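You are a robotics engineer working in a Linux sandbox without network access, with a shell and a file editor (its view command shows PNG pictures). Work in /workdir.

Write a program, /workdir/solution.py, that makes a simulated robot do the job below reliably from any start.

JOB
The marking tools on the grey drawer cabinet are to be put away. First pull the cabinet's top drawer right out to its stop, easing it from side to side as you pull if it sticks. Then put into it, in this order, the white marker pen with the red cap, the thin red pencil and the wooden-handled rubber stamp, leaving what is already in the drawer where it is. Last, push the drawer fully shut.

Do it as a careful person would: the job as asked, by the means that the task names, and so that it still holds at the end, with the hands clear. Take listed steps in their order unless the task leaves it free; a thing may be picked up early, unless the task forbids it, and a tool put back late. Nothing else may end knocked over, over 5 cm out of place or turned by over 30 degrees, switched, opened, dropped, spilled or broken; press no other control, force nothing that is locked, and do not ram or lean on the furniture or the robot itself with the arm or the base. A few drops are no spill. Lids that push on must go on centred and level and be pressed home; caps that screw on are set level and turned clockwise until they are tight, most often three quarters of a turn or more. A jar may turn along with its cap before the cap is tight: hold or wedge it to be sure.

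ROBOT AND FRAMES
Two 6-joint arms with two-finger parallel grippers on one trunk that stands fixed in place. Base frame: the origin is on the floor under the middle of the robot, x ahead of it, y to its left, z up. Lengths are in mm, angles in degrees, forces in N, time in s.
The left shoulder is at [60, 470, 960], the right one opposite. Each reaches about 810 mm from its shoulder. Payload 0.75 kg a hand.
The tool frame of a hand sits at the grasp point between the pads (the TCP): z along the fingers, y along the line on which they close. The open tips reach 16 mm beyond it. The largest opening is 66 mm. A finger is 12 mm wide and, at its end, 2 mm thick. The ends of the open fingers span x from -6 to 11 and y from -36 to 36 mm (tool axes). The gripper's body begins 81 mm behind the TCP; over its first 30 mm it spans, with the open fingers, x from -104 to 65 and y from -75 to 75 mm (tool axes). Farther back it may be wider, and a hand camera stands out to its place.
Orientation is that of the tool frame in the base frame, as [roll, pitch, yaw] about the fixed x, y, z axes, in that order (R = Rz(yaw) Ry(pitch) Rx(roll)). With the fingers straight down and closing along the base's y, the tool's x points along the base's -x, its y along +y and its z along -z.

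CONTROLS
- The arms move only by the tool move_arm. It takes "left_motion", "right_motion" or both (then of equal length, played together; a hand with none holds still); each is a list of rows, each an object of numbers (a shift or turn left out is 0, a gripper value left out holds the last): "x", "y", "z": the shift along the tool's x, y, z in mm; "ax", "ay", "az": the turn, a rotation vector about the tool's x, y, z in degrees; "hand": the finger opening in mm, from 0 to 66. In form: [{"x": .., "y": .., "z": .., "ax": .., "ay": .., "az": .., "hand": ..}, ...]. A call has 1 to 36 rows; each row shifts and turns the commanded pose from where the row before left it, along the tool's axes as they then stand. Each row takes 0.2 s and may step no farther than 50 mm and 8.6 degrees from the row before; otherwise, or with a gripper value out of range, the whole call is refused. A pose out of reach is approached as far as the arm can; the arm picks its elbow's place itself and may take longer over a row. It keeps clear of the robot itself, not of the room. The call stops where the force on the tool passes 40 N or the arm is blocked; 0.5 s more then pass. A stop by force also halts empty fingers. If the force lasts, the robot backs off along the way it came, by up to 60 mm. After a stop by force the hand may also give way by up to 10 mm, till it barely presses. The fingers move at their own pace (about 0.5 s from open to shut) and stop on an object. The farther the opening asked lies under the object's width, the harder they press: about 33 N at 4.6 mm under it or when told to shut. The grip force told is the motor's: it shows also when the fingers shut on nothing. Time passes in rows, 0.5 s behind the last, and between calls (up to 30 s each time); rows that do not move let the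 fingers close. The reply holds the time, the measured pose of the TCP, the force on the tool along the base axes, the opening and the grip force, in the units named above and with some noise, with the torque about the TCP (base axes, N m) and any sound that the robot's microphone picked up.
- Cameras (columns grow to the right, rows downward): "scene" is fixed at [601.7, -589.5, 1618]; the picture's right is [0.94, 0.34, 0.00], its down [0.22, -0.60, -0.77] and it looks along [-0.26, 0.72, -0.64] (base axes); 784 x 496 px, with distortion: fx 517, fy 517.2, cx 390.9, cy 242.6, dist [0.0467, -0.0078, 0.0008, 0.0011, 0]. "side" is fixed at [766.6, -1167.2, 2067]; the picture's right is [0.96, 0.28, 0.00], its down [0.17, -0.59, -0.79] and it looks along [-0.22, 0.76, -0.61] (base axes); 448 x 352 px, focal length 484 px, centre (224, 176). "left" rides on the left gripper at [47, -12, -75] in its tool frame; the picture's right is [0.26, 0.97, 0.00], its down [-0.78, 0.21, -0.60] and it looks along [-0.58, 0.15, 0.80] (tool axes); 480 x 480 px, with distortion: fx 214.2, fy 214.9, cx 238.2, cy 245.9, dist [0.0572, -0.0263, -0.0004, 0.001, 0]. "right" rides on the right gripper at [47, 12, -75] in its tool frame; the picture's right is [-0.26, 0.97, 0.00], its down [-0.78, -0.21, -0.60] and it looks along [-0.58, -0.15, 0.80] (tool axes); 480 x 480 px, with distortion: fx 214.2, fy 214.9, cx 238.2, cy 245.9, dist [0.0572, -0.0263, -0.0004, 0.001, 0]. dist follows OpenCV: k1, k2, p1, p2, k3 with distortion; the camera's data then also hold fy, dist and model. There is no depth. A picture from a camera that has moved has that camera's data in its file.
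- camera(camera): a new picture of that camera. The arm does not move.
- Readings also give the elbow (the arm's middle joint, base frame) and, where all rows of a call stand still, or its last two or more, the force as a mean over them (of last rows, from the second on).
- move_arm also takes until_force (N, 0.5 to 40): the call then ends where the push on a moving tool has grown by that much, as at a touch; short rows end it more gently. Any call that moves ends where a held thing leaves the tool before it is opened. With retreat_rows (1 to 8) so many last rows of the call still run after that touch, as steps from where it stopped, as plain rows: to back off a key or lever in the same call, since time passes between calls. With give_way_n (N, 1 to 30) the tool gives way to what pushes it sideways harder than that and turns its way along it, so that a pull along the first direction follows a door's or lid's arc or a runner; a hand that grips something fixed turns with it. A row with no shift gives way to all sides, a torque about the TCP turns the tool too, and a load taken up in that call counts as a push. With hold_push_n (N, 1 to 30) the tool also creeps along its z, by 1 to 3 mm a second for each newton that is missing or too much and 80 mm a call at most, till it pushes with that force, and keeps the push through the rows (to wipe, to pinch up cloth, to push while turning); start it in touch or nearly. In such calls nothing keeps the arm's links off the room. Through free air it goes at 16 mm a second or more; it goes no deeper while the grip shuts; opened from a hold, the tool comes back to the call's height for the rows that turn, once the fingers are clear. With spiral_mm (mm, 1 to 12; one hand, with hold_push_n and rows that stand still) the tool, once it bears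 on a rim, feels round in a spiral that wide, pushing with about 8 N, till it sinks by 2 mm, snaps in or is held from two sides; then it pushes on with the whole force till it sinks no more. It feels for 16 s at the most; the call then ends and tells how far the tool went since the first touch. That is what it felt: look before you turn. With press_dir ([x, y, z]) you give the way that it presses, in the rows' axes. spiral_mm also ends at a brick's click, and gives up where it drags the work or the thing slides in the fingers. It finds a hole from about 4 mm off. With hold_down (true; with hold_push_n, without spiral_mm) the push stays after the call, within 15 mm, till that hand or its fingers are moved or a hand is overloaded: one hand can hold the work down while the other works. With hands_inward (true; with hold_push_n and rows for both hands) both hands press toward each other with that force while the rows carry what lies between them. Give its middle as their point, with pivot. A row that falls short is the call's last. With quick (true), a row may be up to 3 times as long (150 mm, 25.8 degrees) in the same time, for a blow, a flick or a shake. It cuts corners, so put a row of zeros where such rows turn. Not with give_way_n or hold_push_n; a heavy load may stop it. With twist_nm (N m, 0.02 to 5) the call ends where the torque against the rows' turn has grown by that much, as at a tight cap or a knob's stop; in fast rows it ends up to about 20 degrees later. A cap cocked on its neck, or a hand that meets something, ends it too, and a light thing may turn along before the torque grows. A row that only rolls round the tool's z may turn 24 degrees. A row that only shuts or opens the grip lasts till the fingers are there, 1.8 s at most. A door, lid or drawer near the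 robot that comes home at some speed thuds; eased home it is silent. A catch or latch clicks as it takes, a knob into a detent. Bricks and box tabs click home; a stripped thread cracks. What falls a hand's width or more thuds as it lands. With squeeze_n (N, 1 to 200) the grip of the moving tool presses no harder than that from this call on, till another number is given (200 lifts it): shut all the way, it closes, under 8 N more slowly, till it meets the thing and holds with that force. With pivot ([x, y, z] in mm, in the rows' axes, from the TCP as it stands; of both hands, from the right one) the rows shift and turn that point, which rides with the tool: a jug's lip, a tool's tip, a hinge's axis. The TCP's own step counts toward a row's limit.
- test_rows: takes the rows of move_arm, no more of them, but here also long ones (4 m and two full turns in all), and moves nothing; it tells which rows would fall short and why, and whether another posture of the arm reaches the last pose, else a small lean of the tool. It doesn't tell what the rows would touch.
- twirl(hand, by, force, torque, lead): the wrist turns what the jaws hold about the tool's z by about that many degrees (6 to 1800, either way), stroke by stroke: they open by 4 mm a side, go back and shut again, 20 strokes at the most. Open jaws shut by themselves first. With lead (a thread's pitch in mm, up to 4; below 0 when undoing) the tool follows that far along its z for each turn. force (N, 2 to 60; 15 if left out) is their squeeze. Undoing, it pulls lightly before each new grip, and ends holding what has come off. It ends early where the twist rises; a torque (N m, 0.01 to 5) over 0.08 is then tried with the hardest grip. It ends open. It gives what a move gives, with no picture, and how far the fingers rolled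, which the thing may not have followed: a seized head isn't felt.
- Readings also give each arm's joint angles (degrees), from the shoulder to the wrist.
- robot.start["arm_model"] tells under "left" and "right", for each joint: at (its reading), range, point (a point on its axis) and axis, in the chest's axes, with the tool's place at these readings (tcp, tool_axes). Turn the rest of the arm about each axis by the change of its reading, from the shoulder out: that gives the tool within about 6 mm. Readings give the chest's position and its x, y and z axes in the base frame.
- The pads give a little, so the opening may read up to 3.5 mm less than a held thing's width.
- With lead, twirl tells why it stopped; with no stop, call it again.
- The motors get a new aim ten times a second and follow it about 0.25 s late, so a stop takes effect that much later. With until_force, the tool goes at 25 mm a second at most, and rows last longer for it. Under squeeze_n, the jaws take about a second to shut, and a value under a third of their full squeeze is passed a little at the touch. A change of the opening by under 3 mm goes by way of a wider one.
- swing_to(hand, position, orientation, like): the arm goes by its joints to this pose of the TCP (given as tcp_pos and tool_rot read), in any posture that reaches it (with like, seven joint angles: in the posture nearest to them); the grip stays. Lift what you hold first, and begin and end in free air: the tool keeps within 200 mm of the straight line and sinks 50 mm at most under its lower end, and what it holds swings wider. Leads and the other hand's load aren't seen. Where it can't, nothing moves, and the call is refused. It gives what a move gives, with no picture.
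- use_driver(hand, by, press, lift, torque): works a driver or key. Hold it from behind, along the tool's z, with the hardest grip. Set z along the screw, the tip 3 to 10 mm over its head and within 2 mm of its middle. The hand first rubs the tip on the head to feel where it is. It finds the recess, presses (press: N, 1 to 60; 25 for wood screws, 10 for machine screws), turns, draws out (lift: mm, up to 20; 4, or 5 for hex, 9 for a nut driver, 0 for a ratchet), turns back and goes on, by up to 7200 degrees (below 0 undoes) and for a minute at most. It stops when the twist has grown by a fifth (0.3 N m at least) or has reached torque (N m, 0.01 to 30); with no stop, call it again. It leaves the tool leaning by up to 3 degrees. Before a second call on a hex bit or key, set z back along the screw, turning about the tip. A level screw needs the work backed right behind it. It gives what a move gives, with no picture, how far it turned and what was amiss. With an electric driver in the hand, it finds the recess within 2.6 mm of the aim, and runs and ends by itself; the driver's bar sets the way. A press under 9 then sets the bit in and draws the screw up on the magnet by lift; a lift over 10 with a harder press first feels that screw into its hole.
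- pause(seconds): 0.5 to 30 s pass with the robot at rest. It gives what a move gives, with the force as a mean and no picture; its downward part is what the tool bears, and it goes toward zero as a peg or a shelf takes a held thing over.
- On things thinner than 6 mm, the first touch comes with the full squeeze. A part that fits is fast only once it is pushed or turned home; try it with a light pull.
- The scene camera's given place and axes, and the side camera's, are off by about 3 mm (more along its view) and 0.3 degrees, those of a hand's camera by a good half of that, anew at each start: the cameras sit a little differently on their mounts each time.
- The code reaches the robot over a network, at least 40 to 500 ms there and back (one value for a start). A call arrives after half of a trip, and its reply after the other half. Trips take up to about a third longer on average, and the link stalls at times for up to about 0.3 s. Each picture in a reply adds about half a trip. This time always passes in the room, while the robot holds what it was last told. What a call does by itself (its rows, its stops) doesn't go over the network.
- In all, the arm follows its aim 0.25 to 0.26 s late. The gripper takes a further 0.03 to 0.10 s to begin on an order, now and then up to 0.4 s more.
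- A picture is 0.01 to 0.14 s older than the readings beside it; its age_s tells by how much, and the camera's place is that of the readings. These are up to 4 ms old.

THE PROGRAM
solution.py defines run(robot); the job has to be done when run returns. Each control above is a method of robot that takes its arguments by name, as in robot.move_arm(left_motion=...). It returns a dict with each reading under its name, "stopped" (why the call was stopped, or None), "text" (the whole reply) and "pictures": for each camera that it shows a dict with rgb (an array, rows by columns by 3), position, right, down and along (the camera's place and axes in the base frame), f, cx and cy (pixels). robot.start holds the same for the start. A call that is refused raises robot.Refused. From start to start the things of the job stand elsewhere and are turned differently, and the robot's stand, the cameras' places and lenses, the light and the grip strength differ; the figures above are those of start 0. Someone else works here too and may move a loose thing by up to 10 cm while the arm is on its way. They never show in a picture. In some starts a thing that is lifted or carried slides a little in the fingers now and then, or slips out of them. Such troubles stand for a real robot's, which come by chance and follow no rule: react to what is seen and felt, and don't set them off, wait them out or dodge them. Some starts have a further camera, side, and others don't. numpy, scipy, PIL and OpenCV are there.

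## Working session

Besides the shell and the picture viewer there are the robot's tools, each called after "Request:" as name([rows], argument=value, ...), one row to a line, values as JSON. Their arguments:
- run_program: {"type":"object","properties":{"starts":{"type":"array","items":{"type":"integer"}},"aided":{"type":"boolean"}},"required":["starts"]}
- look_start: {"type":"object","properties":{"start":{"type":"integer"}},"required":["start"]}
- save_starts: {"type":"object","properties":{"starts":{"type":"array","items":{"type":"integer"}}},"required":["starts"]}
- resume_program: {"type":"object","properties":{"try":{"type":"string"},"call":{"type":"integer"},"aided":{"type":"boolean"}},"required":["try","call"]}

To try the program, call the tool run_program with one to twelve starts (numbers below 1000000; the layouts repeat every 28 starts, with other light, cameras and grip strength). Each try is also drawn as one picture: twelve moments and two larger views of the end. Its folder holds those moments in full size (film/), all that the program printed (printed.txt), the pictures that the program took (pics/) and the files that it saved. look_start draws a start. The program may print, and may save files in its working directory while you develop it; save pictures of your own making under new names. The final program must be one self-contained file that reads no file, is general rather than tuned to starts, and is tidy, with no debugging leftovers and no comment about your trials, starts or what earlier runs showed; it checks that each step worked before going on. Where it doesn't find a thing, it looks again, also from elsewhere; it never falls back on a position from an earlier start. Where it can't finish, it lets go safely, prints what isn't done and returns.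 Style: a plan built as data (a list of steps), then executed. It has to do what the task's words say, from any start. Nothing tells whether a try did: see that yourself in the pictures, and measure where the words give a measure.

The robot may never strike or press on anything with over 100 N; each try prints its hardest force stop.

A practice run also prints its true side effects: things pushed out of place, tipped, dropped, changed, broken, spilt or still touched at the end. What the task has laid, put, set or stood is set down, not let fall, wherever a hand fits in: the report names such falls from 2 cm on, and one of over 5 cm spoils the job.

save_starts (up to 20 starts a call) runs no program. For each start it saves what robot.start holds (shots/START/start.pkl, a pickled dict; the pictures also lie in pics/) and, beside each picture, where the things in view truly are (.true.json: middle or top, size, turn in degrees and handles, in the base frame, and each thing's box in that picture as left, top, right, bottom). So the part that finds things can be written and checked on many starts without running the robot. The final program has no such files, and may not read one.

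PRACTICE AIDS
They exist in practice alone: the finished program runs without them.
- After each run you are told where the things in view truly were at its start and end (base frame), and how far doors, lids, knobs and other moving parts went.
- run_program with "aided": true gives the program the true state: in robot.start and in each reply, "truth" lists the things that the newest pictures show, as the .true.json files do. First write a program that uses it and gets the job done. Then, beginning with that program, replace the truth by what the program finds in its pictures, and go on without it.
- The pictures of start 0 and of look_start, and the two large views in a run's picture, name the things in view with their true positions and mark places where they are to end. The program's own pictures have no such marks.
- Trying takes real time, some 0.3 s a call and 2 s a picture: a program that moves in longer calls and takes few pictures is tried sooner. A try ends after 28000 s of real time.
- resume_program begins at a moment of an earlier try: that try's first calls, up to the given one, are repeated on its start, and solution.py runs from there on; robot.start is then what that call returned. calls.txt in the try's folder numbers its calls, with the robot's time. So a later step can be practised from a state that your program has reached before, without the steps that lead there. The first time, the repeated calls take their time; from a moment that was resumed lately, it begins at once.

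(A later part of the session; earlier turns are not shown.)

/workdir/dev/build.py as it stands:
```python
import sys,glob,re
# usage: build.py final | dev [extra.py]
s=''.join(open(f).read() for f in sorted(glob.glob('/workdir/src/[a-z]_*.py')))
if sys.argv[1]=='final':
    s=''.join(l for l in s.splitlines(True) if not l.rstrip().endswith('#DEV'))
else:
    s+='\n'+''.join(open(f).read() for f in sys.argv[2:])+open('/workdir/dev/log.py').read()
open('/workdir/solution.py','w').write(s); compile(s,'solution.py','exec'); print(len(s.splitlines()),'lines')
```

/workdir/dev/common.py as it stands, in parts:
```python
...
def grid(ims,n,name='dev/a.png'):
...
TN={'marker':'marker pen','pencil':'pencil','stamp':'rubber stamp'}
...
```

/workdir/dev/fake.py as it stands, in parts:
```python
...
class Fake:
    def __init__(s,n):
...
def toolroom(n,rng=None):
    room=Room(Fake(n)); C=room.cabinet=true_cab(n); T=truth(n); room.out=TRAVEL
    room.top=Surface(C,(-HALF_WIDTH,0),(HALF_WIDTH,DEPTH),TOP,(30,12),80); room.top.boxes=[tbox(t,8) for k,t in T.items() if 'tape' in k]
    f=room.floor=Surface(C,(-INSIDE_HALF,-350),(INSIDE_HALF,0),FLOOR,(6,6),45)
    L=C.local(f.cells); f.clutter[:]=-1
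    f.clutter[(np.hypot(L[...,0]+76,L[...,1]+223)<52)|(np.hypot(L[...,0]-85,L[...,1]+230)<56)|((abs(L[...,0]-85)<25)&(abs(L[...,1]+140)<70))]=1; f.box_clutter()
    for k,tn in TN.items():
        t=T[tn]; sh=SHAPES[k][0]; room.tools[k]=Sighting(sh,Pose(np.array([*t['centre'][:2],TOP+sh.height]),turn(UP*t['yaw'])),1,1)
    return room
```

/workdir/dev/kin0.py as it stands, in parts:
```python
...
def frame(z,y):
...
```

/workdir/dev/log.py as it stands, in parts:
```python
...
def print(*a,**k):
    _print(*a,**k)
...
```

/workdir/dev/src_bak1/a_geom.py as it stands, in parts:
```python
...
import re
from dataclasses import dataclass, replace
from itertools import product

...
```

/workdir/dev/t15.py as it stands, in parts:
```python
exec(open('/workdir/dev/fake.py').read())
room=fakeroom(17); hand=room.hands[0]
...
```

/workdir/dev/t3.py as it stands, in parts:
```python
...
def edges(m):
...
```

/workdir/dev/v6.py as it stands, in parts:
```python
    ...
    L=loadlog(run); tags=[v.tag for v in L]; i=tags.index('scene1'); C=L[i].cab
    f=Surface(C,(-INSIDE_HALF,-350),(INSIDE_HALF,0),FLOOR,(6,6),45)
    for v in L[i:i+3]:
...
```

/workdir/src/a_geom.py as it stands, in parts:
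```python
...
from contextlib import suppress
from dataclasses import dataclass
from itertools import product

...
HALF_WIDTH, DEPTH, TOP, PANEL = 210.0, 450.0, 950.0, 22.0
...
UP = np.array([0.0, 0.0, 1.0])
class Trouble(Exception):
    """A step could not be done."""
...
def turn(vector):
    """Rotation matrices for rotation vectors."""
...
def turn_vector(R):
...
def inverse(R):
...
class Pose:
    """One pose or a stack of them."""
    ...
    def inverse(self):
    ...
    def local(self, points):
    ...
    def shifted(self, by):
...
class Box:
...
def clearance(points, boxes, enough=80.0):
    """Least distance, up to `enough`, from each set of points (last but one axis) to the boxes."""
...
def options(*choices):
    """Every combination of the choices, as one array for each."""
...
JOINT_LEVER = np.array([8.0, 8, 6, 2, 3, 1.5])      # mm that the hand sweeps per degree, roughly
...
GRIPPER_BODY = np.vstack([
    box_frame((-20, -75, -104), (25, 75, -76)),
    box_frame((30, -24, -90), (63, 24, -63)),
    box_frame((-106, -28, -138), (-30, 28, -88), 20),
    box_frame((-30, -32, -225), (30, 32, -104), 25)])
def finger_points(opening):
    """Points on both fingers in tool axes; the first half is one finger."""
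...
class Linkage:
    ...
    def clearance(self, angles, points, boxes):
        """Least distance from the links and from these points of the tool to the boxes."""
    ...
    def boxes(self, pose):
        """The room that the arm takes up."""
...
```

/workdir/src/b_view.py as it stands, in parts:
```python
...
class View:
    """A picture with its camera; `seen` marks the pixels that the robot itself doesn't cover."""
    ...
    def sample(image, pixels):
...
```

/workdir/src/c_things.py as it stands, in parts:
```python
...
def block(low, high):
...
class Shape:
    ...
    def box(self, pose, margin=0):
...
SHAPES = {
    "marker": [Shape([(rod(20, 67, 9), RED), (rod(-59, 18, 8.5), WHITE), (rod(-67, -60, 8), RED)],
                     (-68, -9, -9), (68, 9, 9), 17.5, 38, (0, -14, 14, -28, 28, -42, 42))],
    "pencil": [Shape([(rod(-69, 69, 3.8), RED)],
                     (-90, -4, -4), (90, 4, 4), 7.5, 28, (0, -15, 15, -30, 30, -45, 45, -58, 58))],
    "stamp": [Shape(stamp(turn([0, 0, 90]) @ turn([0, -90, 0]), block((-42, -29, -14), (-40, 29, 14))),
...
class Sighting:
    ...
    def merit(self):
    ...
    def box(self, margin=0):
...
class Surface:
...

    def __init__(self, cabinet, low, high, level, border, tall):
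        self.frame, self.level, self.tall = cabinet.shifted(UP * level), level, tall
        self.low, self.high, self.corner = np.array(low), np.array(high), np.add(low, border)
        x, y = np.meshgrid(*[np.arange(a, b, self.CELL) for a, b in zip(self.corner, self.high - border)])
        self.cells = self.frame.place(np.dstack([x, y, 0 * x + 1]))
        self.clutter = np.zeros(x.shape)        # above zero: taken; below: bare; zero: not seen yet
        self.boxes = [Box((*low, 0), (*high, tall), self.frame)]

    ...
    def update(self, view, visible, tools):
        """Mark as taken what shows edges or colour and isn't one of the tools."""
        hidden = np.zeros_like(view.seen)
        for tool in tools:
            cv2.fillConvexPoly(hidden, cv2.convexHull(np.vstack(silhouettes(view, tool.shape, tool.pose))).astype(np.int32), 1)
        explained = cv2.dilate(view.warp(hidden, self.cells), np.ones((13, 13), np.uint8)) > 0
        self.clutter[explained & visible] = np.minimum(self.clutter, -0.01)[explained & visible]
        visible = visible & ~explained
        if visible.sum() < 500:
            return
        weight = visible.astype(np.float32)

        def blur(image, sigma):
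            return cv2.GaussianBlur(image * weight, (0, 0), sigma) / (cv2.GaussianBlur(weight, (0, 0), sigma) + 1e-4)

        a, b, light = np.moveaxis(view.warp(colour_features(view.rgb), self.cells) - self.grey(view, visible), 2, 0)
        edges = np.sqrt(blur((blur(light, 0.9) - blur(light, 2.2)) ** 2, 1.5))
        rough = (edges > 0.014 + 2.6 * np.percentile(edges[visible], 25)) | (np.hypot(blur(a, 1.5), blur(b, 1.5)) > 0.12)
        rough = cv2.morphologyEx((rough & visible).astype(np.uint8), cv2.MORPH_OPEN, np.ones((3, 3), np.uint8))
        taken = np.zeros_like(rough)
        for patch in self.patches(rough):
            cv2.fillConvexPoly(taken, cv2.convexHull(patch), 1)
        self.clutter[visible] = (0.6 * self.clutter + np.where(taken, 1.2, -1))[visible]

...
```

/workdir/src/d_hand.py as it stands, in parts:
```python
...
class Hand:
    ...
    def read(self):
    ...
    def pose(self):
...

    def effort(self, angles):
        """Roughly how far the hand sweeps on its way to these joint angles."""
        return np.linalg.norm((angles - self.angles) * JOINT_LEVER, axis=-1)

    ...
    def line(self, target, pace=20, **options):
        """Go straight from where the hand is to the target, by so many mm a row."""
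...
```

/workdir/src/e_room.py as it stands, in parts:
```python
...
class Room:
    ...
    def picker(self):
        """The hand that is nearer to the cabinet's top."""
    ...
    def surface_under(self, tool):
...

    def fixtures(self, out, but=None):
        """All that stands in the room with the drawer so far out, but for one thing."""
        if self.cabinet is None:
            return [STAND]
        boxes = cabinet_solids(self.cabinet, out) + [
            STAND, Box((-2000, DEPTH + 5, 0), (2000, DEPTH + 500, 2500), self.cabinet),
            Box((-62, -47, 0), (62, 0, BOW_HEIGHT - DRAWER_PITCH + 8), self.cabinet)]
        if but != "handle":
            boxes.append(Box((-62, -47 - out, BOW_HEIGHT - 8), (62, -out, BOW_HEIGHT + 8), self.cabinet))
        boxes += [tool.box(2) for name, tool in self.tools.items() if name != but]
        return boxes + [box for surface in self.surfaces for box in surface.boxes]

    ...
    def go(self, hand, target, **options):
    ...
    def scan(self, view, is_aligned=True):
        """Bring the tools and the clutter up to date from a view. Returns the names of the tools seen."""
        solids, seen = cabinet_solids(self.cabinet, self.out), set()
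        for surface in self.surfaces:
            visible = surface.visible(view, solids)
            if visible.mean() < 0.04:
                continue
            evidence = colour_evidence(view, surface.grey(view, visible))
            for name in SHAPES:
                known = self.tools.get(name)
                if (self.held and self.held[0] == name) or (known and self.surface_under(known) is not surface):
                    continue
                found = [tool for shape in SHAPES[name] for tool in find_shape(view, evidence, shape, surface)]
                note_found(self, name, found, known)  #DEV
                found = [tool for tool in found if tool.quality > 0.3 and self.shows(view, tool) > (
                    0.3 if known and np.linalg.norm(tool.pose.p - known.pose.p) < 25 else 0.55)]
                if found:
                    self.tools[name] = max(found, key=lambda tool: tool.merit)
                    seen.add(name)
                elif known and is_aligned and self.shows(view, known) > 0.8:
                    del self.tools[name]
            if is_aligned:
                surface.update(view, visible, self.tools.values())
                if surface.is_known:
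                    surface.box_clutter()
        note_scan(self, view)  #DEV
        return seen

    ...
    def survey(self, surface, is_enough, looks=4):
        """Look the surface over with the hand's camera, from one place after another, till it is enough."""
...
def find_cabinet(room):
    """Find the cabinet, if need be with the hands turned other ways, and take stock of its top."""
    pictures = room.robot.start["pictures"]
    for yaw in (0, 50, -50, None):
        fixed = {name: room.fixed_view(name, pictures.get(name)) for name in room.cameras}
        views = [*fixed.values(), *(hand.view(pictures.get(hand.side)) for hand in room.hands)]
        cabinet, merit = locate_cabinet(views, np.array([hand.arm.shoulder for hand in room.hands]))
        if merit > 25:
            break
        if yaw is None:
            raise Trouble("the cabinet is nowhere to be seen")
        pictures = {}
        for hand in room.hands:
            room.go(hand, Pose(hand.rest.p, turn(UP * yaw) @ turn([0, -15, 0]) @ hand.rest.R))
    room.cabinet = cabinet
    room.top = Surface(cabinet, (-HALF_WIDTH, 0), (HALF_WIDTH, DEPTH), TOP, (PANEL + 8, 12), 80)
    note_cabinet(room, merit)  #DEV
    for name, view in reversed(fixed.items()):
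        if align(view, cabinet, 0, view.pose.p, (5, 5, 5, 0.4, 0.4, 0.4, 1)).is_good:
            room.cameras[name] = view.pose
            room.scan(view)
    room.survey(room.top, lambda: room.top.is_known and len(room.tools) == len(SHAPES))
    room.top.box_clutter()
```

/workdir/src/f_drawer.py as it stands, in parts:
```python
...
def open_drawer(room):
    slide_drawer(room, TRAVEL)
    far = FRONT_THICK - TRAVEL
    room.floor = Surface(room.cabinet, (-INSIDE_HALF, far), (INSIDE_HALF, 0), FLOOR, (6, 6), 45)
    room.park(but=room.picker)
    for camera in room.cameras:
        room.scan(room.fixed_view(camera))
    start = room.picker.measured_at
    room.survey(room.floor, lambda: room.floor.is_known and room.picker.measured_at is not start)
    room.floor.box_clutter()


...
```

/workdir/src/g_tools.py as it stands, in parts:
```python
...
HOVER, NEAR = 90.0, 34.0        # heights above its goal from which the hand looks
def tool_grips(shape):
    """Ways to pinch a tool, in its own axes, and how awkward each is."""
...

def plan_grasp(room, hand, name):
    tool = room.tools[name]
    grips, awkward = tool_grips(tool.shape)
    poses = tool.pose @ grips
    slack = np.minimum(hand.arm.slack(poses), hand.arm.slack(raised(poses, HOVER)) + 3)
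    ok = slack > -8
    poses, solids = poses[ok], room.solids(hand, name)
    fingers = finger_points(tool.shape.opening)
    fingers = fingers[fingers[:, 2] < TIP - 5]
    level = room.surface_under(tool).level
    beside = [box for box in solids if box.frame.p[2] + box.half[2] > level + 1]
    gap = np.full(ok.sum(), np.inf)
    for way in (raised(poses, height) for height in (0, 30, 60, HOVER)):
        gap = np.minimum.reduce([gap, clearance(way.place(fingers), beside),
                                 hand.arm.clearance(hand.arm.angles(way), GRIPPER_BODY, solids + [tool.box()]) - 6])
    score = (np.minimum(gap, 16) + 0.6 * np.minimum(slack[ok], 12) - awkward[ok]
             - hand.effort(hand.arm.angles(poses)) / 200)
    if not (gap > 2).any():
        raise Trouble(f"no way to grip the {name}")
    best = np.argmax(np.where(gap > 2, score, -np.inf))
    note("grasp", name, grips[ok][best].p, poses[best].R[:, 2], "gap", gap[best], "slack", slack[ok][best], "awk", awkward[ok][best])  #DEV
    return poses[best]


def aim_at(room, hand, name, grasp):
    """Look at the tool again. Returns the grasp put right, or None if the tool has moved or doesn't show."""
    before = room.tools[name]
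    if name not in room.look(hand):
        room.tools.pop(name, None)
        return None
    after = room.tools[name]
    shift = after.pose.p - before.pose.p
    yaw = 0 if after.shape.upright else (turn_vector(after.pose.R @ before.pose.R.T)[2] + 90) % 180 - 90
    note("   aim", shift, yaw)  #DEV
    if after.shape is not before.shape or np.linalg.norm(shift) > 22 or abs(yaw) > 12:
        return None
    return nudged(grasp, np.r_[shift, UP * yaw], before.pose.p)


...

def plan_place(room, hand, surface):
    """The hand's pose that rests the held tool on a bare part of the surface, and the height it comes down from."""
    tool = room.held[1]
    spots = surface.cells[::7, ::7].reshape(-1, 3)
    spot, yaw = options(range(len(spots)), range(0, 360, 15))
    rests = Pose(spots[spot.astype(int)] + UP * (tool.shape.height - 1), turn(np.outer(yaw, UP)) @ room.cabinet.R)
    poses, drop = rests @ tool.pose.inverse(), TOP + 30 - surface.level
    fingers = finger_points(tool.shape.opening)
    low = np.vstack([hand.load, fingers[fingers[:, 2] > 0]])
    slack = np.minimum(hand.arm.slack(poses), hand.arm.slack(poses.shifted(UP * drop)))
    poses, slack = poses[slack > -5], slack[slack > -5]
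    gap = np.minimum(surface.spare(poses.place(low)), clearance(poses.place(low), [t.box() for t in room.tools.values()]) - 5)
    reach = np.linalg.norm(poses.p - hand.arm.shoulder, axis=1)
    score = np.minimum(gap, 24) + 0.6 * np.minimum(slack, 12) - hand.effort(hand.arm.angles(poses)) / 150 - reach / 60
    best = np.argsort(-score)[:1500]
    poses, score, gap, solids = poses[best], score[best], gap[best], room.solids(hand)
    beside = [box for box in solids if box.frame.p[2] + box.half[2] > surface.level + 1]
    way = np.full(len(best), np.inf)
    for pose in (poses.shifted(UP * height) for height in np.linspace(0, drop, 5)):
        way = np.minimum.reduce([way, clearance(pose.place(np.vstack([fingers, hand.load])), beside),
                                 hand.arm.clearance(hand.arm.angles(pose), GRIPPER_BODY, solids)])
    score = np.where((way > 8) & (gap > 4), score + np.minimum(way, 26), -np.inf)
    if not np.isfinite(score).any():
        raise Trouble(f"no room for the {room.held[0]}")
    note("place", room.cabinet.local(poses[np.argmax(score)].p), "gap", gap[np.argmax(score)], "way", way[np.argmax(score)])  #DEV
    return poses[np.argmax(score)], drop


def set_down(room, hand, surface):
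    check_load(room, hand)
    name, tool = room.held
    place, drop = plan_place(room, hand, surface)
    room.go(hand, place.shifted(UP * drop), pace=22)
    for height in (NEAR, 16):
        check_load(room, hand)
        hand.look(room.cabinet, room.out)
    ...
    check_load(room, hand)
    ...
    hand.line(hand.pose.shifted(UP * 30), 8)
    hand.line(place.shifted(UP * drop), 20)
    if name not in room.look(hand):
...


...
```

View /workdir/dev/a.png

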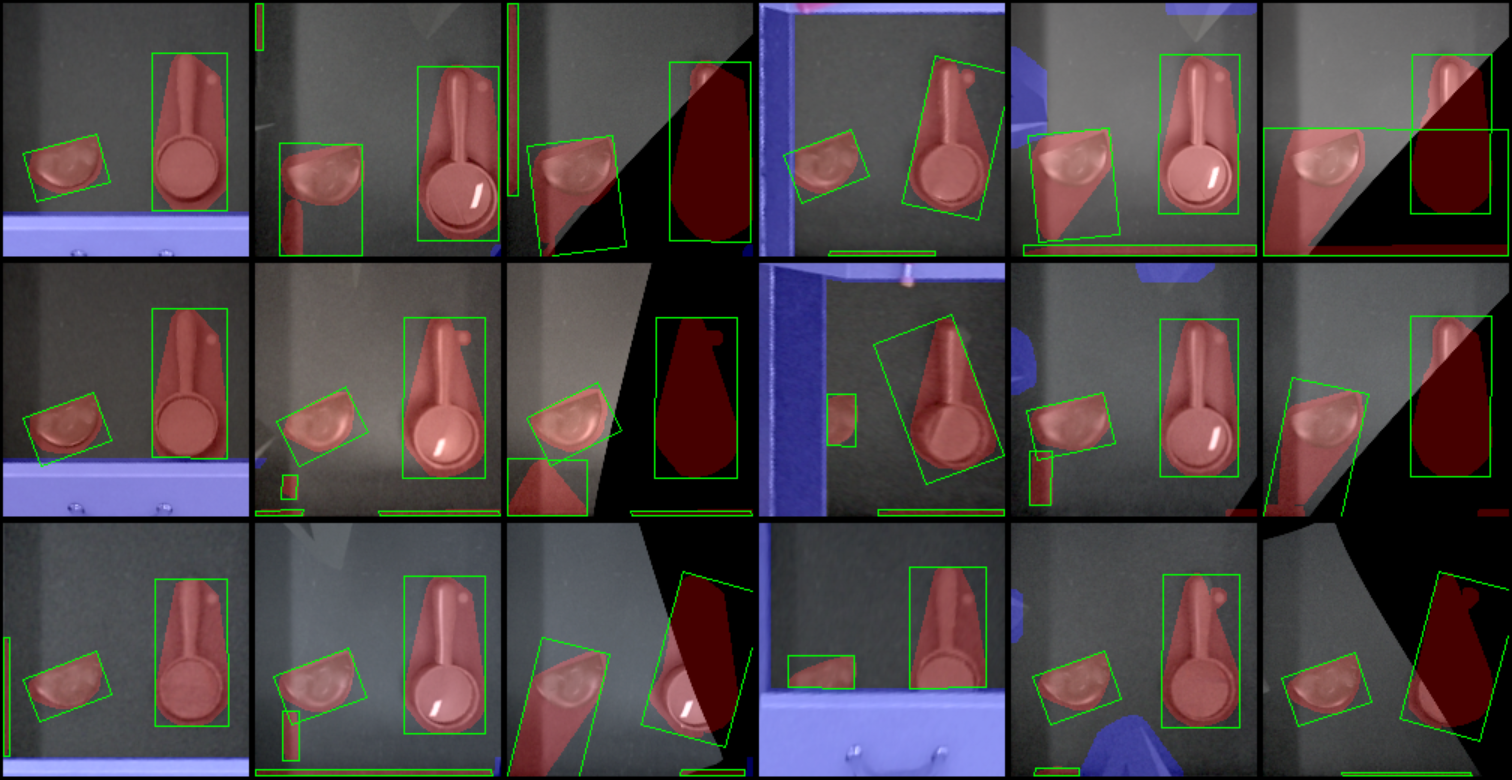

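```bash
cd /workdir && cat > dev/edit.py <<'E'
s=open('src/c_things.py').read()
s=s.replace('''    def __init__(self, cabinet, low, high, level, border, tall):
        self.frame, self.level, self.tall = cabinet.shifted(UP * level), level, tall
''','''    def __init__(self, cabinet, low, high, level, border, tall, shading):
        self.frame, self.level = cabinet.shifted(UP * level), level
        self.tall, self.shading = tall, shading     # height allowed for clutter; edge strength allowed for shadows
''')
a=s.index('        rough = (edges >'); 
s=s[:a]+'''        rough = edges > self.shading + 2.4 * np.percentile(edges[visible], 25)
        rough |= np.hypot(blur(a, 1.5), blur(b, 1.5)) > 0.12
        self.clutter[visible] = (0.6 * self.clutter + np.where(self.patches(rough & visible), 1.2, -1))[visible]

    def patches(self, mask):
        """The mask with its holes filled, and without its specks and slivers."""
        mask = ndimage.binary_opening(ndimage.binary_fill_holes(mask), np.ones((4, 4)))
        labels = ndimage.label(mask)[0]
        return mask & (np.bincount(labels.ravel())[labels] * self.CELL ** 2 > 350)

    @property
    def is_known(self):
        return (self.clutter == 0).mean() < 0.12

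    def box_clutter(self):
        taken, self.boxes = self.patches(self.clutter > 0), []
        for first in range(0, len(taken), 16):
            for rows, columns in ndimage.find_objects(ndimage.label(taken[first:first + 16])[0]):
                low = self.corner + self.CELL * np.array([columns.start, first + rows.start])
                high = self.corner + self.CELL * np.array([columns.stop, first + rows.stop])
                self.boxes.append(Box((*low, 0), (*high, self.tall), self.frame))

    def spare(self, points, tools):
        """How far each point lies, seen from above, from the tools and from all that hasn't shown bare."""
        def cell(places):
            return (self.frame.local(places)[..., :2] - self.corner) / self.CELL + 1

        bare = np.pad((self.clutter != 0) & ~self.patches(self.clutter > 0), 1).astype(np.uint8)
        for tool in tools:
            if tool.pose.p[2] < self.level + 80:
                outline = tool.pose.place(block(np.subtract(tool.shape.low, 6), np.add(tool.shape.high, 6)))
                cv2.fillConvexPoly(bare, cv2.convexHull(np.rint(cell(outline)).astype(np.int32)), 0)
        return View.sample(cv2.distanceTransform(bare, cv2.DIST_L2, 5) * self.CELL, cell(points))
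'''
open('src/c_things.py','w').write(s)
s=open('src/e_room.py').read()
s=s.replace("TOP, (PANEL + 8, 12), 80)","TOP, (PANEL + 8, 12), 80, 0.014)")
s=s.replace('''    def fixtures(self, out, but=None):''','''    def fixtures(self, out, but=None):''')
open('src/e_room.py','w').write(s)
s=open('src/f_drawer.py').read()
s=s.replace("FLOOR, (6, 6), 45)","FLOOR, (6, 6), 45, 0.028)")
open('src/f_drawer.py','w').write(s)
s=open('src/g_tools.py').read()
a=s.index('def plan_grasp'); b=s.index('def aim_at')
s=s[:a]+'''def rising_above(boxes, level):
    return [box for box in boxes if box.frame.p[2] + box.half[2] > level + 1]


def resting_places(room, name, shape, surface):
    """Poses of a tool on bare parts of a surface, and their merit: clear of all, yet leaving room for more."""
    spots = surface.cells[::5, ::5].reshape(-1, 3) + UP * (shape.height - 1)
    spot, yaw = options(range(len(spots)), range(0, 360, 15))
    rests = Pose(spots[spot.astype(int)], turn(np.outer(yaw, UP)) @ room.cabinet.R)
    outline = shape.outline()
    outline = np.vstack([outline[outline[:, 2] == shape.low[2]], [(0, side * (shape.opening / 2 + 4), 0) for side in (-1, 1)]])
    spare = surface.spare(rests.place(outline), [tool for other, tool in room.tools.items() if other != name])
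    gap = spare.min(1)
    return rests[gap > 3], (np.minimum(gap, 14) - 0.3 * spare.mean(1))[gap > 3]


def plan_place(room, hand, name, held, surface, rests, start):
    """The best pose of the hand to rest the held tool in, and its score (None if there is none)."""
    (rests, merit), rolls = rests, (0,) if held.shape.upright else (0, -10, 10, -18, 18)
    rest, roll = options(range(len(merit)), rolls)
    rest = rest.astype(int)
    poses = rests[rest] @ Pose(np.zeros(3), turn(np.outer(roll, [1, 0, 0]))) @ held.pose.inverse()
    slack = np.minimum(hand.arm.slack(poses), hand.arm.slack(over_top(poses, surface)))
    askew = np.degrees(np.arcsin(np.abs(poses.R[:, 2, 1])))
    score = merit[rest] + 0.7 * np.minimum(slack, 12) - askew / 3 - hand.effort(hand.arm.angles(poses), start) / 200
    solids = rising_above(room.solids(hand, name), surface.level)
    beside = [box for box in solids if box not in surface.boxes]
    best = (None, -np.inf)
    order = np.argsort(-score)
    order = order[(slack > -5)[order] & (askew < 19)[order]]
    for batch in np.split(order, range(400, len(order), 400)):
        if len(batch) == 0 or score[batch[0]] + 22 < best[1]:
            break
        gap = np.minimum(clearance(poses[batch].place(finger_points(held.shape.opening)), beside, 25) + 6,
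                         hand.arm.clearance(hand.arm.angles(poses[batch]), GRIPPER_BODY, solids))
        total = np.where(gap > 9, score[batch] + np.minimum(gap, 22), -np.inf)
        if total.max() > best[1]:
            best = (poses[batch[np.argmax(total)]], total.max())
    return best


def over_top(pose, surface):
    """The pose lifted from a surface till what the hand holds clears the cabinet's top."""
    return pose.shifted(UP * (TOP + 30 - surface.level))


def plan_grasp(room, hand, name):
    """The hand's pose for a grip that is easy to get to and that lets the tool be set down in the drawer."""
    tool = room.tools[name]
    grips, awkward = tool_grips(tool.shape)
    poses = tool.pose @ grips
    slack = np.minimum(hand.arm.slack(poses), hand.arm.slack(raised(poses, HOVER)) + 3)
    poses, slack, awkward = poses[slack > -8], slack[slack > -8], awkward[slack > -8]
    solids = room.solids(hand, name)
    beside, gap = rising_above(solids, room.surface_under(tool).level), np.full(len(slack), np.inf)
    for way in (raised(poses, height) for height in (0, 30, 60, HOVER)):
        gap = np.minimum.reduce([gap, clearance(way.place(finger_points(tool.shape.opening)), beside),
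                                 hand.arm.clearance(hand.arm.angles(way), GRIPPER_BODY, [*solids, tool.box()]) - 6])
    angles = hand.arm.angles(poses)
    score = np.minimum(gap, 16) + 0.6 * np.minimum(slack, 12) - awkward - hand.effort(angles) / 200
    order = np.argsort(-score)
    order = order[gap[order] > 2]
    best_of_each_lean = np.sort(np.unique(np.rint(poses.R[order, 2, 0] * 10), return_index=True)[1])
    rests, plans = resting_places(room, name, tool.shape, room.floor), []
    for k in order[best_of_each_lean][:9]:
        held = replace(tool, pose=poses[k].inverse() @ tool.pose)
        plans.append((score[k] + plan_place(room, hand, name, held, room.floor, rests, angles[k])[1], k))
    total, k = max(plans, default=(-np.inf, None))
    if np.isinf(total):
        raise Trouble(f"no way to grip the {name} and set it down")
    note("grasp", name, tool.pose.local(poses[k].p), poses[k].R[:, 2], "gap", gap[k], "slack", slack[k], "awk", awkward[k], total)  #DEV
    return poses[k]


'''+s[b:]
a=s.index('def plan_place(room, hand, surface)'); b=s.index('def set_down')
s=s[:a]+s[b:]
s=s.replace('''    place, drop = plan_place(room, hand, surface)
    room.go(hand, place.shifted(UP * drop), pace=22)
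''','''    rests = resting_places(room, name, tool.shape, surface)
    place = plan_place(room, hand, name, tool, surface, rests, hand.angles)[0]
    if place is None:
        raise Trouble(f"no room for the {name}")
    note("place", room.cabinet.local((place @ tool.pose).p), place.R[:, 2], turn_vector((room.cabinet.inverse() @ place @ tool.pose).R), "slack", hand.arm.slack(place))  #DEV
    room.go(hand, over_top(place, surface), pace=22)
''')
s=s.replace("hand.line(place.shifted(UP * drop), 20)","hand.line(over_top(place, surface), 20)")
open('src/g_tools.py','w').write(s)
s=open('src/a_geom.py').read()
s=s.replace("import dataclass\n","import dataclass, replace\n")
open('src/a_geom.py','w').write(s)
s=open('src/d_hand.py').read()
s=s.replace('''    def effort(self, angles):
        """Roughly how far the hand sweeps on its way to these joint angles."""
        return np.linalg.norm((angles - self.angles) * JOINT_LEVER, axis=-1)''','''    def effort(self, angles, start=None):
        """Roughly how far the hand sweeps on its way to these joint angles."""
        return np.linalg.norm((angles - (self.angles if start is None else start)) * JOINT_LEVER, axis=-1)''')
open('src/d_hand.py','w').write(s)
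E
python dev/edit.py; sed -i 's/(6,6),45)/(6,6),45,.028)/; s/(30,12),80)/(30,12),80,.014)/' dev/v6.py dev/fake.py; python dev/v6.py >/dev/null; cp dev/a.png dev/b.png
python - <<'E'
s=open('/workdir/dev/fake.py').read()
a=s.index("    L=C.local(f.cells)"); b=s.index("    for k,tn in TN")
s=s[:a]+"    M=list(pickle.load(open('/workdir/dev/clutter.pkl','rb')).values())[1:]; f.clutter=M[n%len(M)].copy(); f.box_clutter()\n"+s[b:]
open('/workdir/dev/fake.py','w').write(s)
E
cat > dev/t16.py <<'E'
exec(open('/workdir/dev/fake.py').read())
_note=note; O=[]
def note(*a):
    if a[0] in('grasp','place'): O.append(' '.join(str(round(float(x))) if isinstance(x,(float,np.floating)) else str(x) for x in a[1:]))
ims=[]
for n in map(int,sys.argv[2:]):
    room=toolroom(n); h=room.picker; t=time.time(); f=room.floor
    for name in SHAPES:
        O.clear()
        try:
            g=plan_grasp(room,h,name); tool=room.tools[name]; h.opening=tool.shape.opening
            room.go(h,raised(g,HOVER)); h.line(g); room.tools.pop(name); tool.pose=g.inverse()@tool.pose; room.held=(name,tool); h.load=tool.pose.place(tool.shape.outline())
            h.line(raised(g,30)); P=plan_place(room,h,name,tool,f,resting_places(room,name,tool.shape,f),h.angles)[0]; k=len(room.robot.trace); room.go(h,over_top(P,f),pace=22)
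            tr=np.array(room.robot.trace[k:]); h.line(P)
            tool.pose=P@tool.pose; room.tools[name]=tool; room.held=None; h.load=np.zeros((0,3)); 
            way=h.arm.clearance(h.angles,GRIPPER_BODY,room.solids(h,name))
            h.line(over_top(P,f))
            print(n,' | '.join(O),'| askew',round(np.degrees(np.arcsin(abs(P.R[2,1])))),'slack',round(h.arm.slack(P)),'way',round(float(way)),'rows',len(tr),'high',round(tr[:,2].max()-g.p[2]))
        except Trouble as e: print(n,name,'TROUBLE',e,O)
    print('  t',round(time.time()-t))
    im=np.zeros((*f.clutter.shape,3),np.uint8)+60; im[f.clutter>0]=(150,60,60); im[f.clutter==0]=(60,60,150)
    for tl in room.tools.values():
        if tl.pose.p[2]<TOP: cv2.fillConvexPoly(im,cv2.convexHull(((f.frame.local(tl.pose.place(tl.shape.outline()))[:,:2]-f.corner)/2).astype(np.int32)),(255,255,255))
    im=np.pad(im[::-1],((2,2),(2,2),(0,0))); cv2.putText(im,str(n),(4,165),0,.5,(0,255,0)); ims.append(im)
grid(ims,7,sys.argv[1])
E
(python dev/t16.py dev/c1.png $(seq 0 13) > dev/o1.txt 2>&1 &  python dev/t16.py dev/c2.png $(seq 14 27) > dev/o2.txt 2>&1; wait); cat dev/o1.txt dev/o2.txt | grep -v '^  t' | sed 's/  */ /g' | cut -c1-150; grep '^  t' dev/o1.txt | tr '\n' ' '; python -c "
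import cv2,numpy as np
cv2.imwrite('dev/a.png',np.vstack([cv2.imread('dev/c1.png'),cv2.imread('dev/c2.png')]))"
```

```text
0 marker [-1.4 -0. 7.8] [ 0.2 0.1 -1. ] gap 36 slack 27 awk 1 53 | askew 0 slack 38 way 30 rows 12 high 30
0 pencil [25.2 0. 13.1] [ 0.3 0.1 -0.9] gap 29 slack 38 awk 3 43 | askew 0 slack 33 way 17 rows 18 high 33
0 stamp [ 0. 0. -3.] [ 0.3 0.6 -0.8] gap 26 slack 18 awk 3 41 | askew 0 slack 17 way 32 rows 21 high 38
1 marker [ 4.5 -0. 7.9] [ 0.5 0.2 -0.9] gap 25 slack 44 awk 2 51 | askew 0 slack 30 way 25 rows 11 high 39
1 pencil [58. 0. 12.] [ 0. 0. -1.] gap 23 slack 34 awk 4 44 | askew 0 slack 34 way 19 rows 25 high 37
1 stamp [ 0. 0. -3.] [-0.1 0.3 -0.9] gap 36 slack 13 awk 2 50 | askew 0 slack 39 way 42 rows 18 high 38
2 marker [0. 0. 7.] [ 0. 0. -1.] gap 36 slack 32 awk 0 53 | askew 0 slack 40 way 21 rows 24 high 34
2 pencil [34.8 -0. 13.1] [-0. -0.3 -0.9] gap 21 slack 41 awk 3 49 | askew 0 slack 35 way 26 rows 13 high 49
2 stamp [ 0. 0. -3.] [-0.4 -0.3 -0.9] gap 28 slack 14 awk 2 52 | askew 0 slack 28 way 26 rows 19 high 38
3 marker [ 4.5 -0. 7.9] [ 0.5 0.1 -0.9] gap 25 slack 36 awk 2 51 | askew 0 slack 30 way 25 rows 11 high 38
3 pencil [-55.7 0. 12.8] [-0.1 -0.2 -1. ] gap 24 slack 29 awk 5 42 | askew 0 slack 29 way 19 rows 22 high 46
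3 stamp [ 0. 0. -3.] [ 0. 0. -1.] gap 36 slack 28 awk 0 48 | askew 0 slack 31 way 25 rows 36 high 46
4 marker [1.4 0. 7.8] [ 0.1 -0.1 -1. ] gap 36 slack 41 awk 1 52 | askew 0 slack 39 way 27 rows 19 high 35
4 pencil [ 4.8 -0. 13.1] [ 0.3 0.2 -0.9] gap 36 slack 36 awk 1 48 | askew 10 slack 31 way 22 rows 24 high 58
4 stamp [ 0. 0. -3.] [ 0. 0. -1.] gap 36 slack 28 awk 0 52 | askew 0 slack 40 way 25 rows 28 high 39
5 marker [-2.4 -3.7 12.9] [ 0.2 -0.2 -0.9] gap 36 slack 12 awk 8 44 | askew 2 slack 38 way 26 rows 13 high 31
5 pencil [40.2 -0. 13.1] [ 0.3 -0. -0.9] gap 28 slack 42 awk 5 43 | askew 0 slack 32 way 18 rows 22 high 201
5 stamp [ 0. 0. -3.] [ 0.3 0.6 -0.8] gap 28 slack 12 awk 3 44 | askew 0 slack 17 way 32 rows 18 high 45
6 marker [2.9 0. 8.1] [-0.1 0.3 -0.9] gap 28 slack 16 awk 1 46 | askew 0 slack 30 way 27 rows 24 high 49
6 pencil [ 4.8 0. 13.1] [ 0.1 0.3 -0.9] gap 36 slack 18 awk 1 42 | askew 10 slack 30 way 18 rows 22 high 38
6 stamp [ 0. 0. -3.] [ 0.2 0.5 -0.9] gap 35 slack 13 awk 2 50 | askew 0 slack 34 way 22 rows 11 high 30
7 marker [-2.9 -0. 8.1] [ 0.2 -0.3 -0.9] gap 34 slack 12 awk 1 51 | askew 0 slack 33 way 25 rows 15 high 95
7 pencil [-2.3 -0. 12.8] [ 0.1 0.1 -1. ] gap 36 slack 39 awk 1 45 | askew 10 slack 33 way 24 rows 23 high 169
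7 stamp [ 0. 0. -3.] [ 0.1 0.1 -1. ] gap 34 slack 12 awk 1 42 | askew 0 slack 43 way 22 rows 6 high 30
8 marker [4.5 0. 7.9] [ 0.4 0.2 -0.9] gap 25 slack 43 awk 2 51 | askew 0 slack 30 way 25 rows 13 high 33
8 pencil [-7.4 0. 12.9] [ 0.4 0.3 -0.9] gap 26 slack 34 awk 2 46 | askew 0 slack 37 way 20 rows 17 high 63
8 stamp [ 0. 0. -3.] [ 0. 0. -1.] gap 36 slack 27 awk 0 55 | askew 0 slack 30 way 25 rows 9 high 36
9 marker [4.5 0. 7.9] [-0. -0.5 -0.9] gap 25 slack 22 awk 2 42 | askew 0 slack 25 way 24 rows 13 high 42
9 pencil [ 4.8 -0. 13.1] [-0.3 -0.2 -0.9] gap 36 slack 14 awk 1 24 | askew 18 slack 22 way 11 rows 36 high 218
9 stamp [ 0. 0. -3.] [-0.2 -0.6 -0.8] gap 36 slack 22 awk 3 35 | askew 0 slack 27 way 27 rows 44 high 49
10 marker [9.5 0. 7.9] [ 0.4 0.2 -0.9] gap 17 slack 22 awk 3 50 | askew 0 slack 21 way 25 rows 12 high 42
10 pencil [ 2.3 0. 12.8] [ 0.2 -0. -1. ] gap 22 slack 45 awk 1 38 | askew 10 slack 30 way 24 rows 26 high 80
10 stamp [ 0. 0. -3.] [ 0. 0.2 -1. ] gap 36 slack 14 awk 1 47 | askew 0 slack 25 way 38 rows 6 high 32
11 marker [-4.5 -0. 7.9] [ 0.3 -0.4 -0.9] gap 25 slack 35 awk 2 48 | askew 0 slack 21 way 24 rows 12 high 30
11 pencil [ 4.8 0. 13.1] [-0.1 -0.3 -0.9] gap 36 slack 24 awk 1 39 | askew 18 slack 30 way 18 rows 14 high 75
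11 stamp [ 0. 0. -3.] [ 0.3 0.4 -0.9] gap 36 slack 19 awk 2 50 | askew 0 slack 34 way 28 rows 10 high 31
12 marker [-2.9 0. 8.1] [ 0. -0.3 -0.9] gap 34 slack 35 awk 1 54 | askew 0 slack 37 way 27 rows 9 high 31
12 pencil [ 0. 0. 12.] [ 0. 0. -1.] gap 36 slack 34 awk 0 49 | askew 0 slack 41 way 25 rows 24 high 151
12 stamp [ 0. 0. -3.] [ 0. 0. -1.] gap 36 slack 28 awk 0 55 | askew 0 slack 29 way 25 rows 17 high 42
13 marker [0. 0. 7.] [ 0. 0. -1.] gap 23 slack 26 awk 0 52 | askew 0 slack 24 way 31 rows 40 high 32
13 pencil [ 4.8 -0. 13.1] [-0.2 0.3 -0.9] gap 36 slack 20 awk 1 49 | askew 0 slack 32 way 28 rows 35 high 80
13 stamp [ 0. 0. -3.] [-0.2 0.1 -1. ] gap 34 slack 13 awk 1 53 | askew 0 slack 38 way 25 rows 34 high 36
14 marker [2.9 0. 8.1] [ 0.3 -0.1 -0.9] gap 28 slack 38 awk 1 52 | askew 0 slack 33 way 25 rows 14 high 102
14 pencil [ 2.3 -0. 12.8] [ 0.1 0.1 -1. ] gap 24 slack 39 awk 1 46 | askew 10 slack 33 way 23 rows 21 high 160
14 stamp [ 0. 0. -3.] [ 0. 0. -1.] gap 36 slack 21 awk 0 46 | askew 0 slack 48 way 13 rows 7 high 31
15 marker [-1.4 0. 7.8] [ 0.1 -0.1 -1. ] gap 23 slack 30 awk 1 53 | askew 0 slack 38 way 30 rows 10 high 31
15 pencil [-2.3 -0. 12.8] [-0.1 0.1 -1. ] gap 36 slack 21 awk 1 39 | askew 18 slack 31 way 16 rows 37 high 30
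15 stamp [ 0. 0. -3.] [-0.3 -0.6 -0.8] gap 36 slack 17 awk 3 47 | askew 0 slack 33 way 26 rows 29 high 46
16 marker [-4.5 0. 7.9] [ 0.5 0.1 -0.9] gap 25 slack 42 awk 2 52 | askew 0 slack 30 way 25 rows 10 high 32
16 pencil [-4.8 0. 13.1] [ 0. 0.3 -0.9] gap 17 slack 27 awk 1 46 | askew 10 slack 41 way 20 rows 30 high 77
16 stamp [ 0. 0. -3.] [ 0.1 0.5 -0.9] gap 35 slack 20 awk 2 51 | askew 0 slack 36 way 31 rows 13 high 34
17 marker [-1.9 1.5 10.6] [-0.1 0.2 -1. ] gap 16 slack 20 awk 4 49 | askew 2 slack 34 way 42 rows 29 high 52
17 pencil [ 0. 0. 12.] [ 0. 0. -1.] gap 36 slack 26 awk 0 52 | askew 0 slack 38 way 42 rows 36 high 31
17 stamp [ 0. 0. -3.] [ 0. 0. -1.] gap 36 slack 25 awk 0 55 | askew 0 slack 50 way 42 rows 13 high 31
18 marker [ 2.9 -0. 8.1] [ 0. -0.3 -0.9] gap 34 slack 11 awk 1 51 | askew 0 slack 37 way 27 rows 9 high 30
18 pencil [-15. -0. 12.] [ 0. 0. -1.] gap 17 slack 35 awk 1 52 | askew 0 slack 34 way 32 rows 13 high 42
18 stamp [ 0. 0. -3.] [ 0. 0. -1.] gap 36 slack 25 awk 0 53 | askew 0 slack 52 way 23 rows 17 high 32
19 marker [-1.4 0. 7.8] [ 0.2 0. -1. ] gap 35 slack 41 awk 1 52 | askew 0 slack 39 way 27 rows 17 high 33
19 pencil [-4.8 -0. 13.1] [ 0.3 -0. -0.9] gap 36 slack 36 awk 1 48 | askew 0 slack 32 way 23 rows 20 high 41
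19 stamp [ 0. 0. -3.] [ 0. 0. -1.] gap 36 slack 27 awk 0 53 | askew 0 slack 25 way 25 rows 30 high 33
20 marker [0. 0. 7.] [ 0. 0. -1.] gap 36 slack 31 awk 0 54 | askew 0 slack 45 way 22 rows 8 high 32
20 pencil [22.4 -0. 12.9] [-0.2 0.4 -0.9] gap 15 slack 14 awk 3 51 | askew 0 slack 27 way 28 rows 32 high 115
20 stamp [ 0. 0. -3.] [ 0. 0. -1.] gap 36 slack 14 awk 0 52 | askew 0 slack 32 way 25 rows 16 high 56
21 marker [4.5 0. 7.9] [ 0.3 0.4 -0.9] gap 25 slack 41 awk 2 51 | askew 0 slack 30 way 25 rows 14 high 32
21 pencil [ 0. 0. 12.] [ 0. 0. -1.] gap 19 slack 17 awk 0 44 | askew 0 slack 37 way 20 rows 26 high 110
21 stamp [ 0. 0. -3.] [ 0. 0.5 -0.9] gap 27 slack 16 awk 2 49 | askew 0 slack 37 way 23 rows 15 high 42
22 marker [11.1 0. 8.1] [ 0.3 -0.1 -0.9] gap 17 slack 35 awk 2 51 | askew 0 slack 34 way 35 rows 10 high 31
22 pencil [ 2.3 0. 12.8] [ 0.2 0. -1. ] gap 22 slack 41 awk 1 47 | askew 10 slack 33 way 24 rows 16 high 103
22 stamp [ 0. 0. -3.] [ 0. 0. -1.] gap 36 slack 23 awk 0 45 | askew 0 slack 27 way 25 rows 20 high 33
23 marker [-6.2 -1.5 10.6] [ 0.1 -0.5 -0.9] gap 28 slack 14 awk 6 45 | askew 2 slack 28 way 29 rows 17 high 68
23 pencil [ 7.4 0. 12.9] [-0.1 0.5 -0.9] gap 26 slack 27 awk 2 46 | askew 0 slack 37 way 24 rows 20 high 33
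23 stamp [ 0. 0. -3.] [-0.1 0.2 -1. ] gap 34 slack 17 awk 1 54 | askew 0 slack 25 way 36 rows 10 high 36
24 marker [-30.9 -0. 8.1] [ 0.1 -0.3 -0.9] gap 23 slack 46 awk 3 48 | askew 0 slack 32 way 34 rows 13 high 33
24 pencil [ 0. 0. 12.] [ 0. 0. -1.] gap 36 slack 35 awk 0 45 | askew 0 slack 37 way 20 rows 22 high 43
24 stamp [ 0. 0. -3.] [ 0.4 0.5 -0.8] gap 32 slack 13 awk 3 51 | askew 0 slack 44 way 22 rows 8 high 30
25 marker [-0. 1.4 9.8] [ 0.1 -0. -1. ] gap 36 slack 19 awk 4 49 | askew 2 slack 35 way 24 rows 20 high 30
25 pencil [ 4.8 0. 13.1] [ 0.2 0.2 -0.9] gap 29 slack 38 awk 1 44 | askew 0 slack 28 way 26 rows 24 high 56
25 stamp [ 0. 0. -3.] [-0.3 -0.1 -0.9] gap 36 slack 15 awk 2 35 | askew 0 slack 34 way 16 rows 23 high 30
26 marker [-6.2 1.5 10.6] [ 0.4 0.3 -0.9] gap 28 slack 20 awk 6 47 | askew 2 slack 33 way 25 rows 11 high 30
26 pencil [ 0. 0. 12.] [ 0. 0. -1.] gap 36 slack 35 awk 0 46 | askew 0 slack 37 way 20 rows 29 high 158
26 stamp [ 0. 0. -3.] [ 0.3 0.4 -0.9] gap 31 slack 12 awk 2 52 | askew 0 slack 37 way 23 rows 5 high 30
27 marker [-2.9 0. 8.1] [ 0.3 0.1 -0.9] gap 34 slack 32 awk 1 52 | askew 0 slack 33 way 25 rows 13 high 30
27 pencil [ 2.3 0. 12.8] [ 0.1 0.1 -1. ] gap 36 slack 39 awk 1 44 | askew 10 slack 33 way 19 rows 20 high 37
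27 stamp [ 0. 0. -3.] [ 0. 0. -1.] gap 36 slack 25 awk 0 42 | askew 0 slack 44 way 15 rows 14 high 34
  t 4   t 4   t 5   t 4   t 4   t 5   t 5   t 5   t 6   t 7   t 4   t 5   t 6   t 5 
```

View /workdir/dev/a.png

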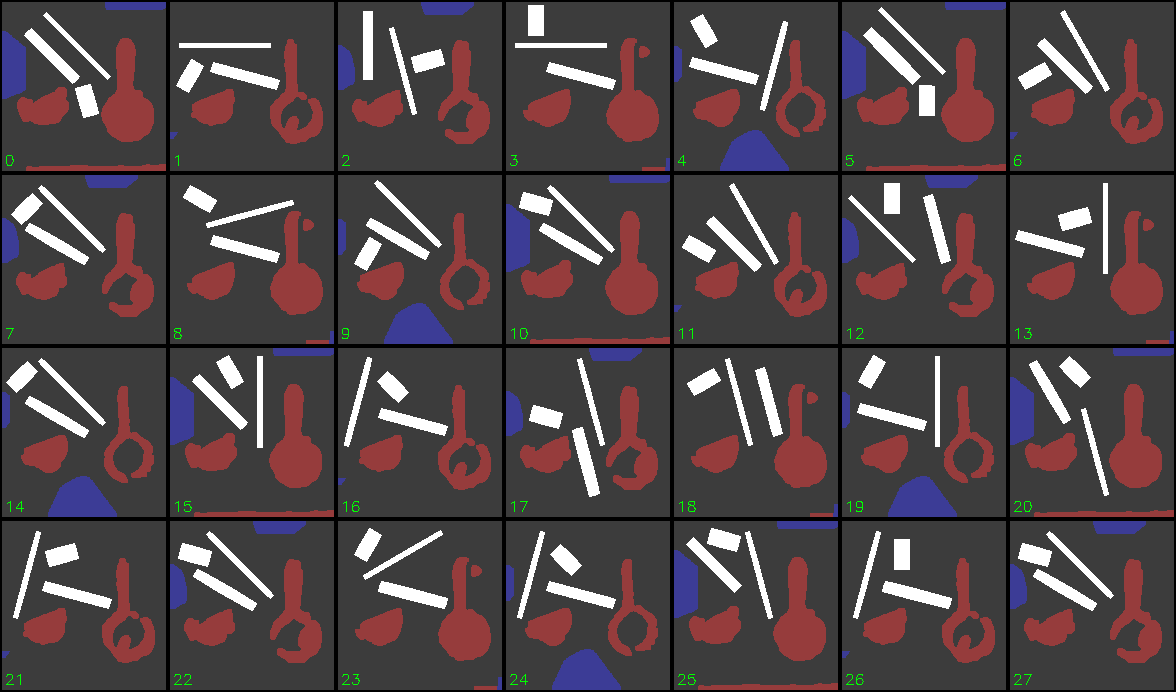

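```bash
cd /workdir && python - <<'E'
s=open('src/c_things.py').read()
s=s.replace('''        """The mask with its holes filled, and without its specks and slivers."""
        mask = ndimage.binary_opening(ndimage.binary_fill_holes(mask), np.ones((4, 4)))
        labels = ndimage.label(mask)[0]
        return mask & (np.bincount(labels.ravel())[labels] * self.CELL ** 2 > 350)''','''        """The mask without its specks and slivers, and with its gaps and holes filled."""
        mask = ndimage.binary_opening(mask, np.ones((4, 4)))
        labels = ndimage.label(mask)[0]
        mask = mask & (np.bincount(labels.ravel())[labels] * self.CELL ** 2 > 300)
        return ndimage.binary_fill_holes(mask | ndimage.binary_closing(mask, np.ones((11, 11))))''')
s=s.replace('''    @property
    def is_known(self):
        return (self.clutter == 0).mean() < 0.12''','''    @property
    def unseen(self):
        return (self.clutter == 0).mean()''')
open('src/c_things.py','w').write(s)
s=open('src/e_room.py').read()
s=s.replace("if surface.is_known:","if surface.unseen < 0.12:").replace("lambda: room.top.is_known and","lambda: room.top.unseen < 0.12 and")
open('src/e_room.py','w').write(s)
s=open('src/f_drawer.py').read()
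s=s.replace("room.survey(room.floor, lambda: room.floor.is_known and room.picker.measured_at is not start)","room.survey(room.floor, lambda: room.floor.unseen < 0.02 and room.picker.measured_at is not start, 3)")
open('src/f_drawer.py','w').write(s)
s=open('src/g_tools.py').read()
s=s.replace("(np.minimum(gap, 14) - 0.3 * spare.mean(1))","(1.4 * np.minimum(gap, 14) - 0.3 * spare.mean(1))")
open('src/g_tools.py','w').write(s)
E
python dev/build.py dev
```

```text
1671 lines
```

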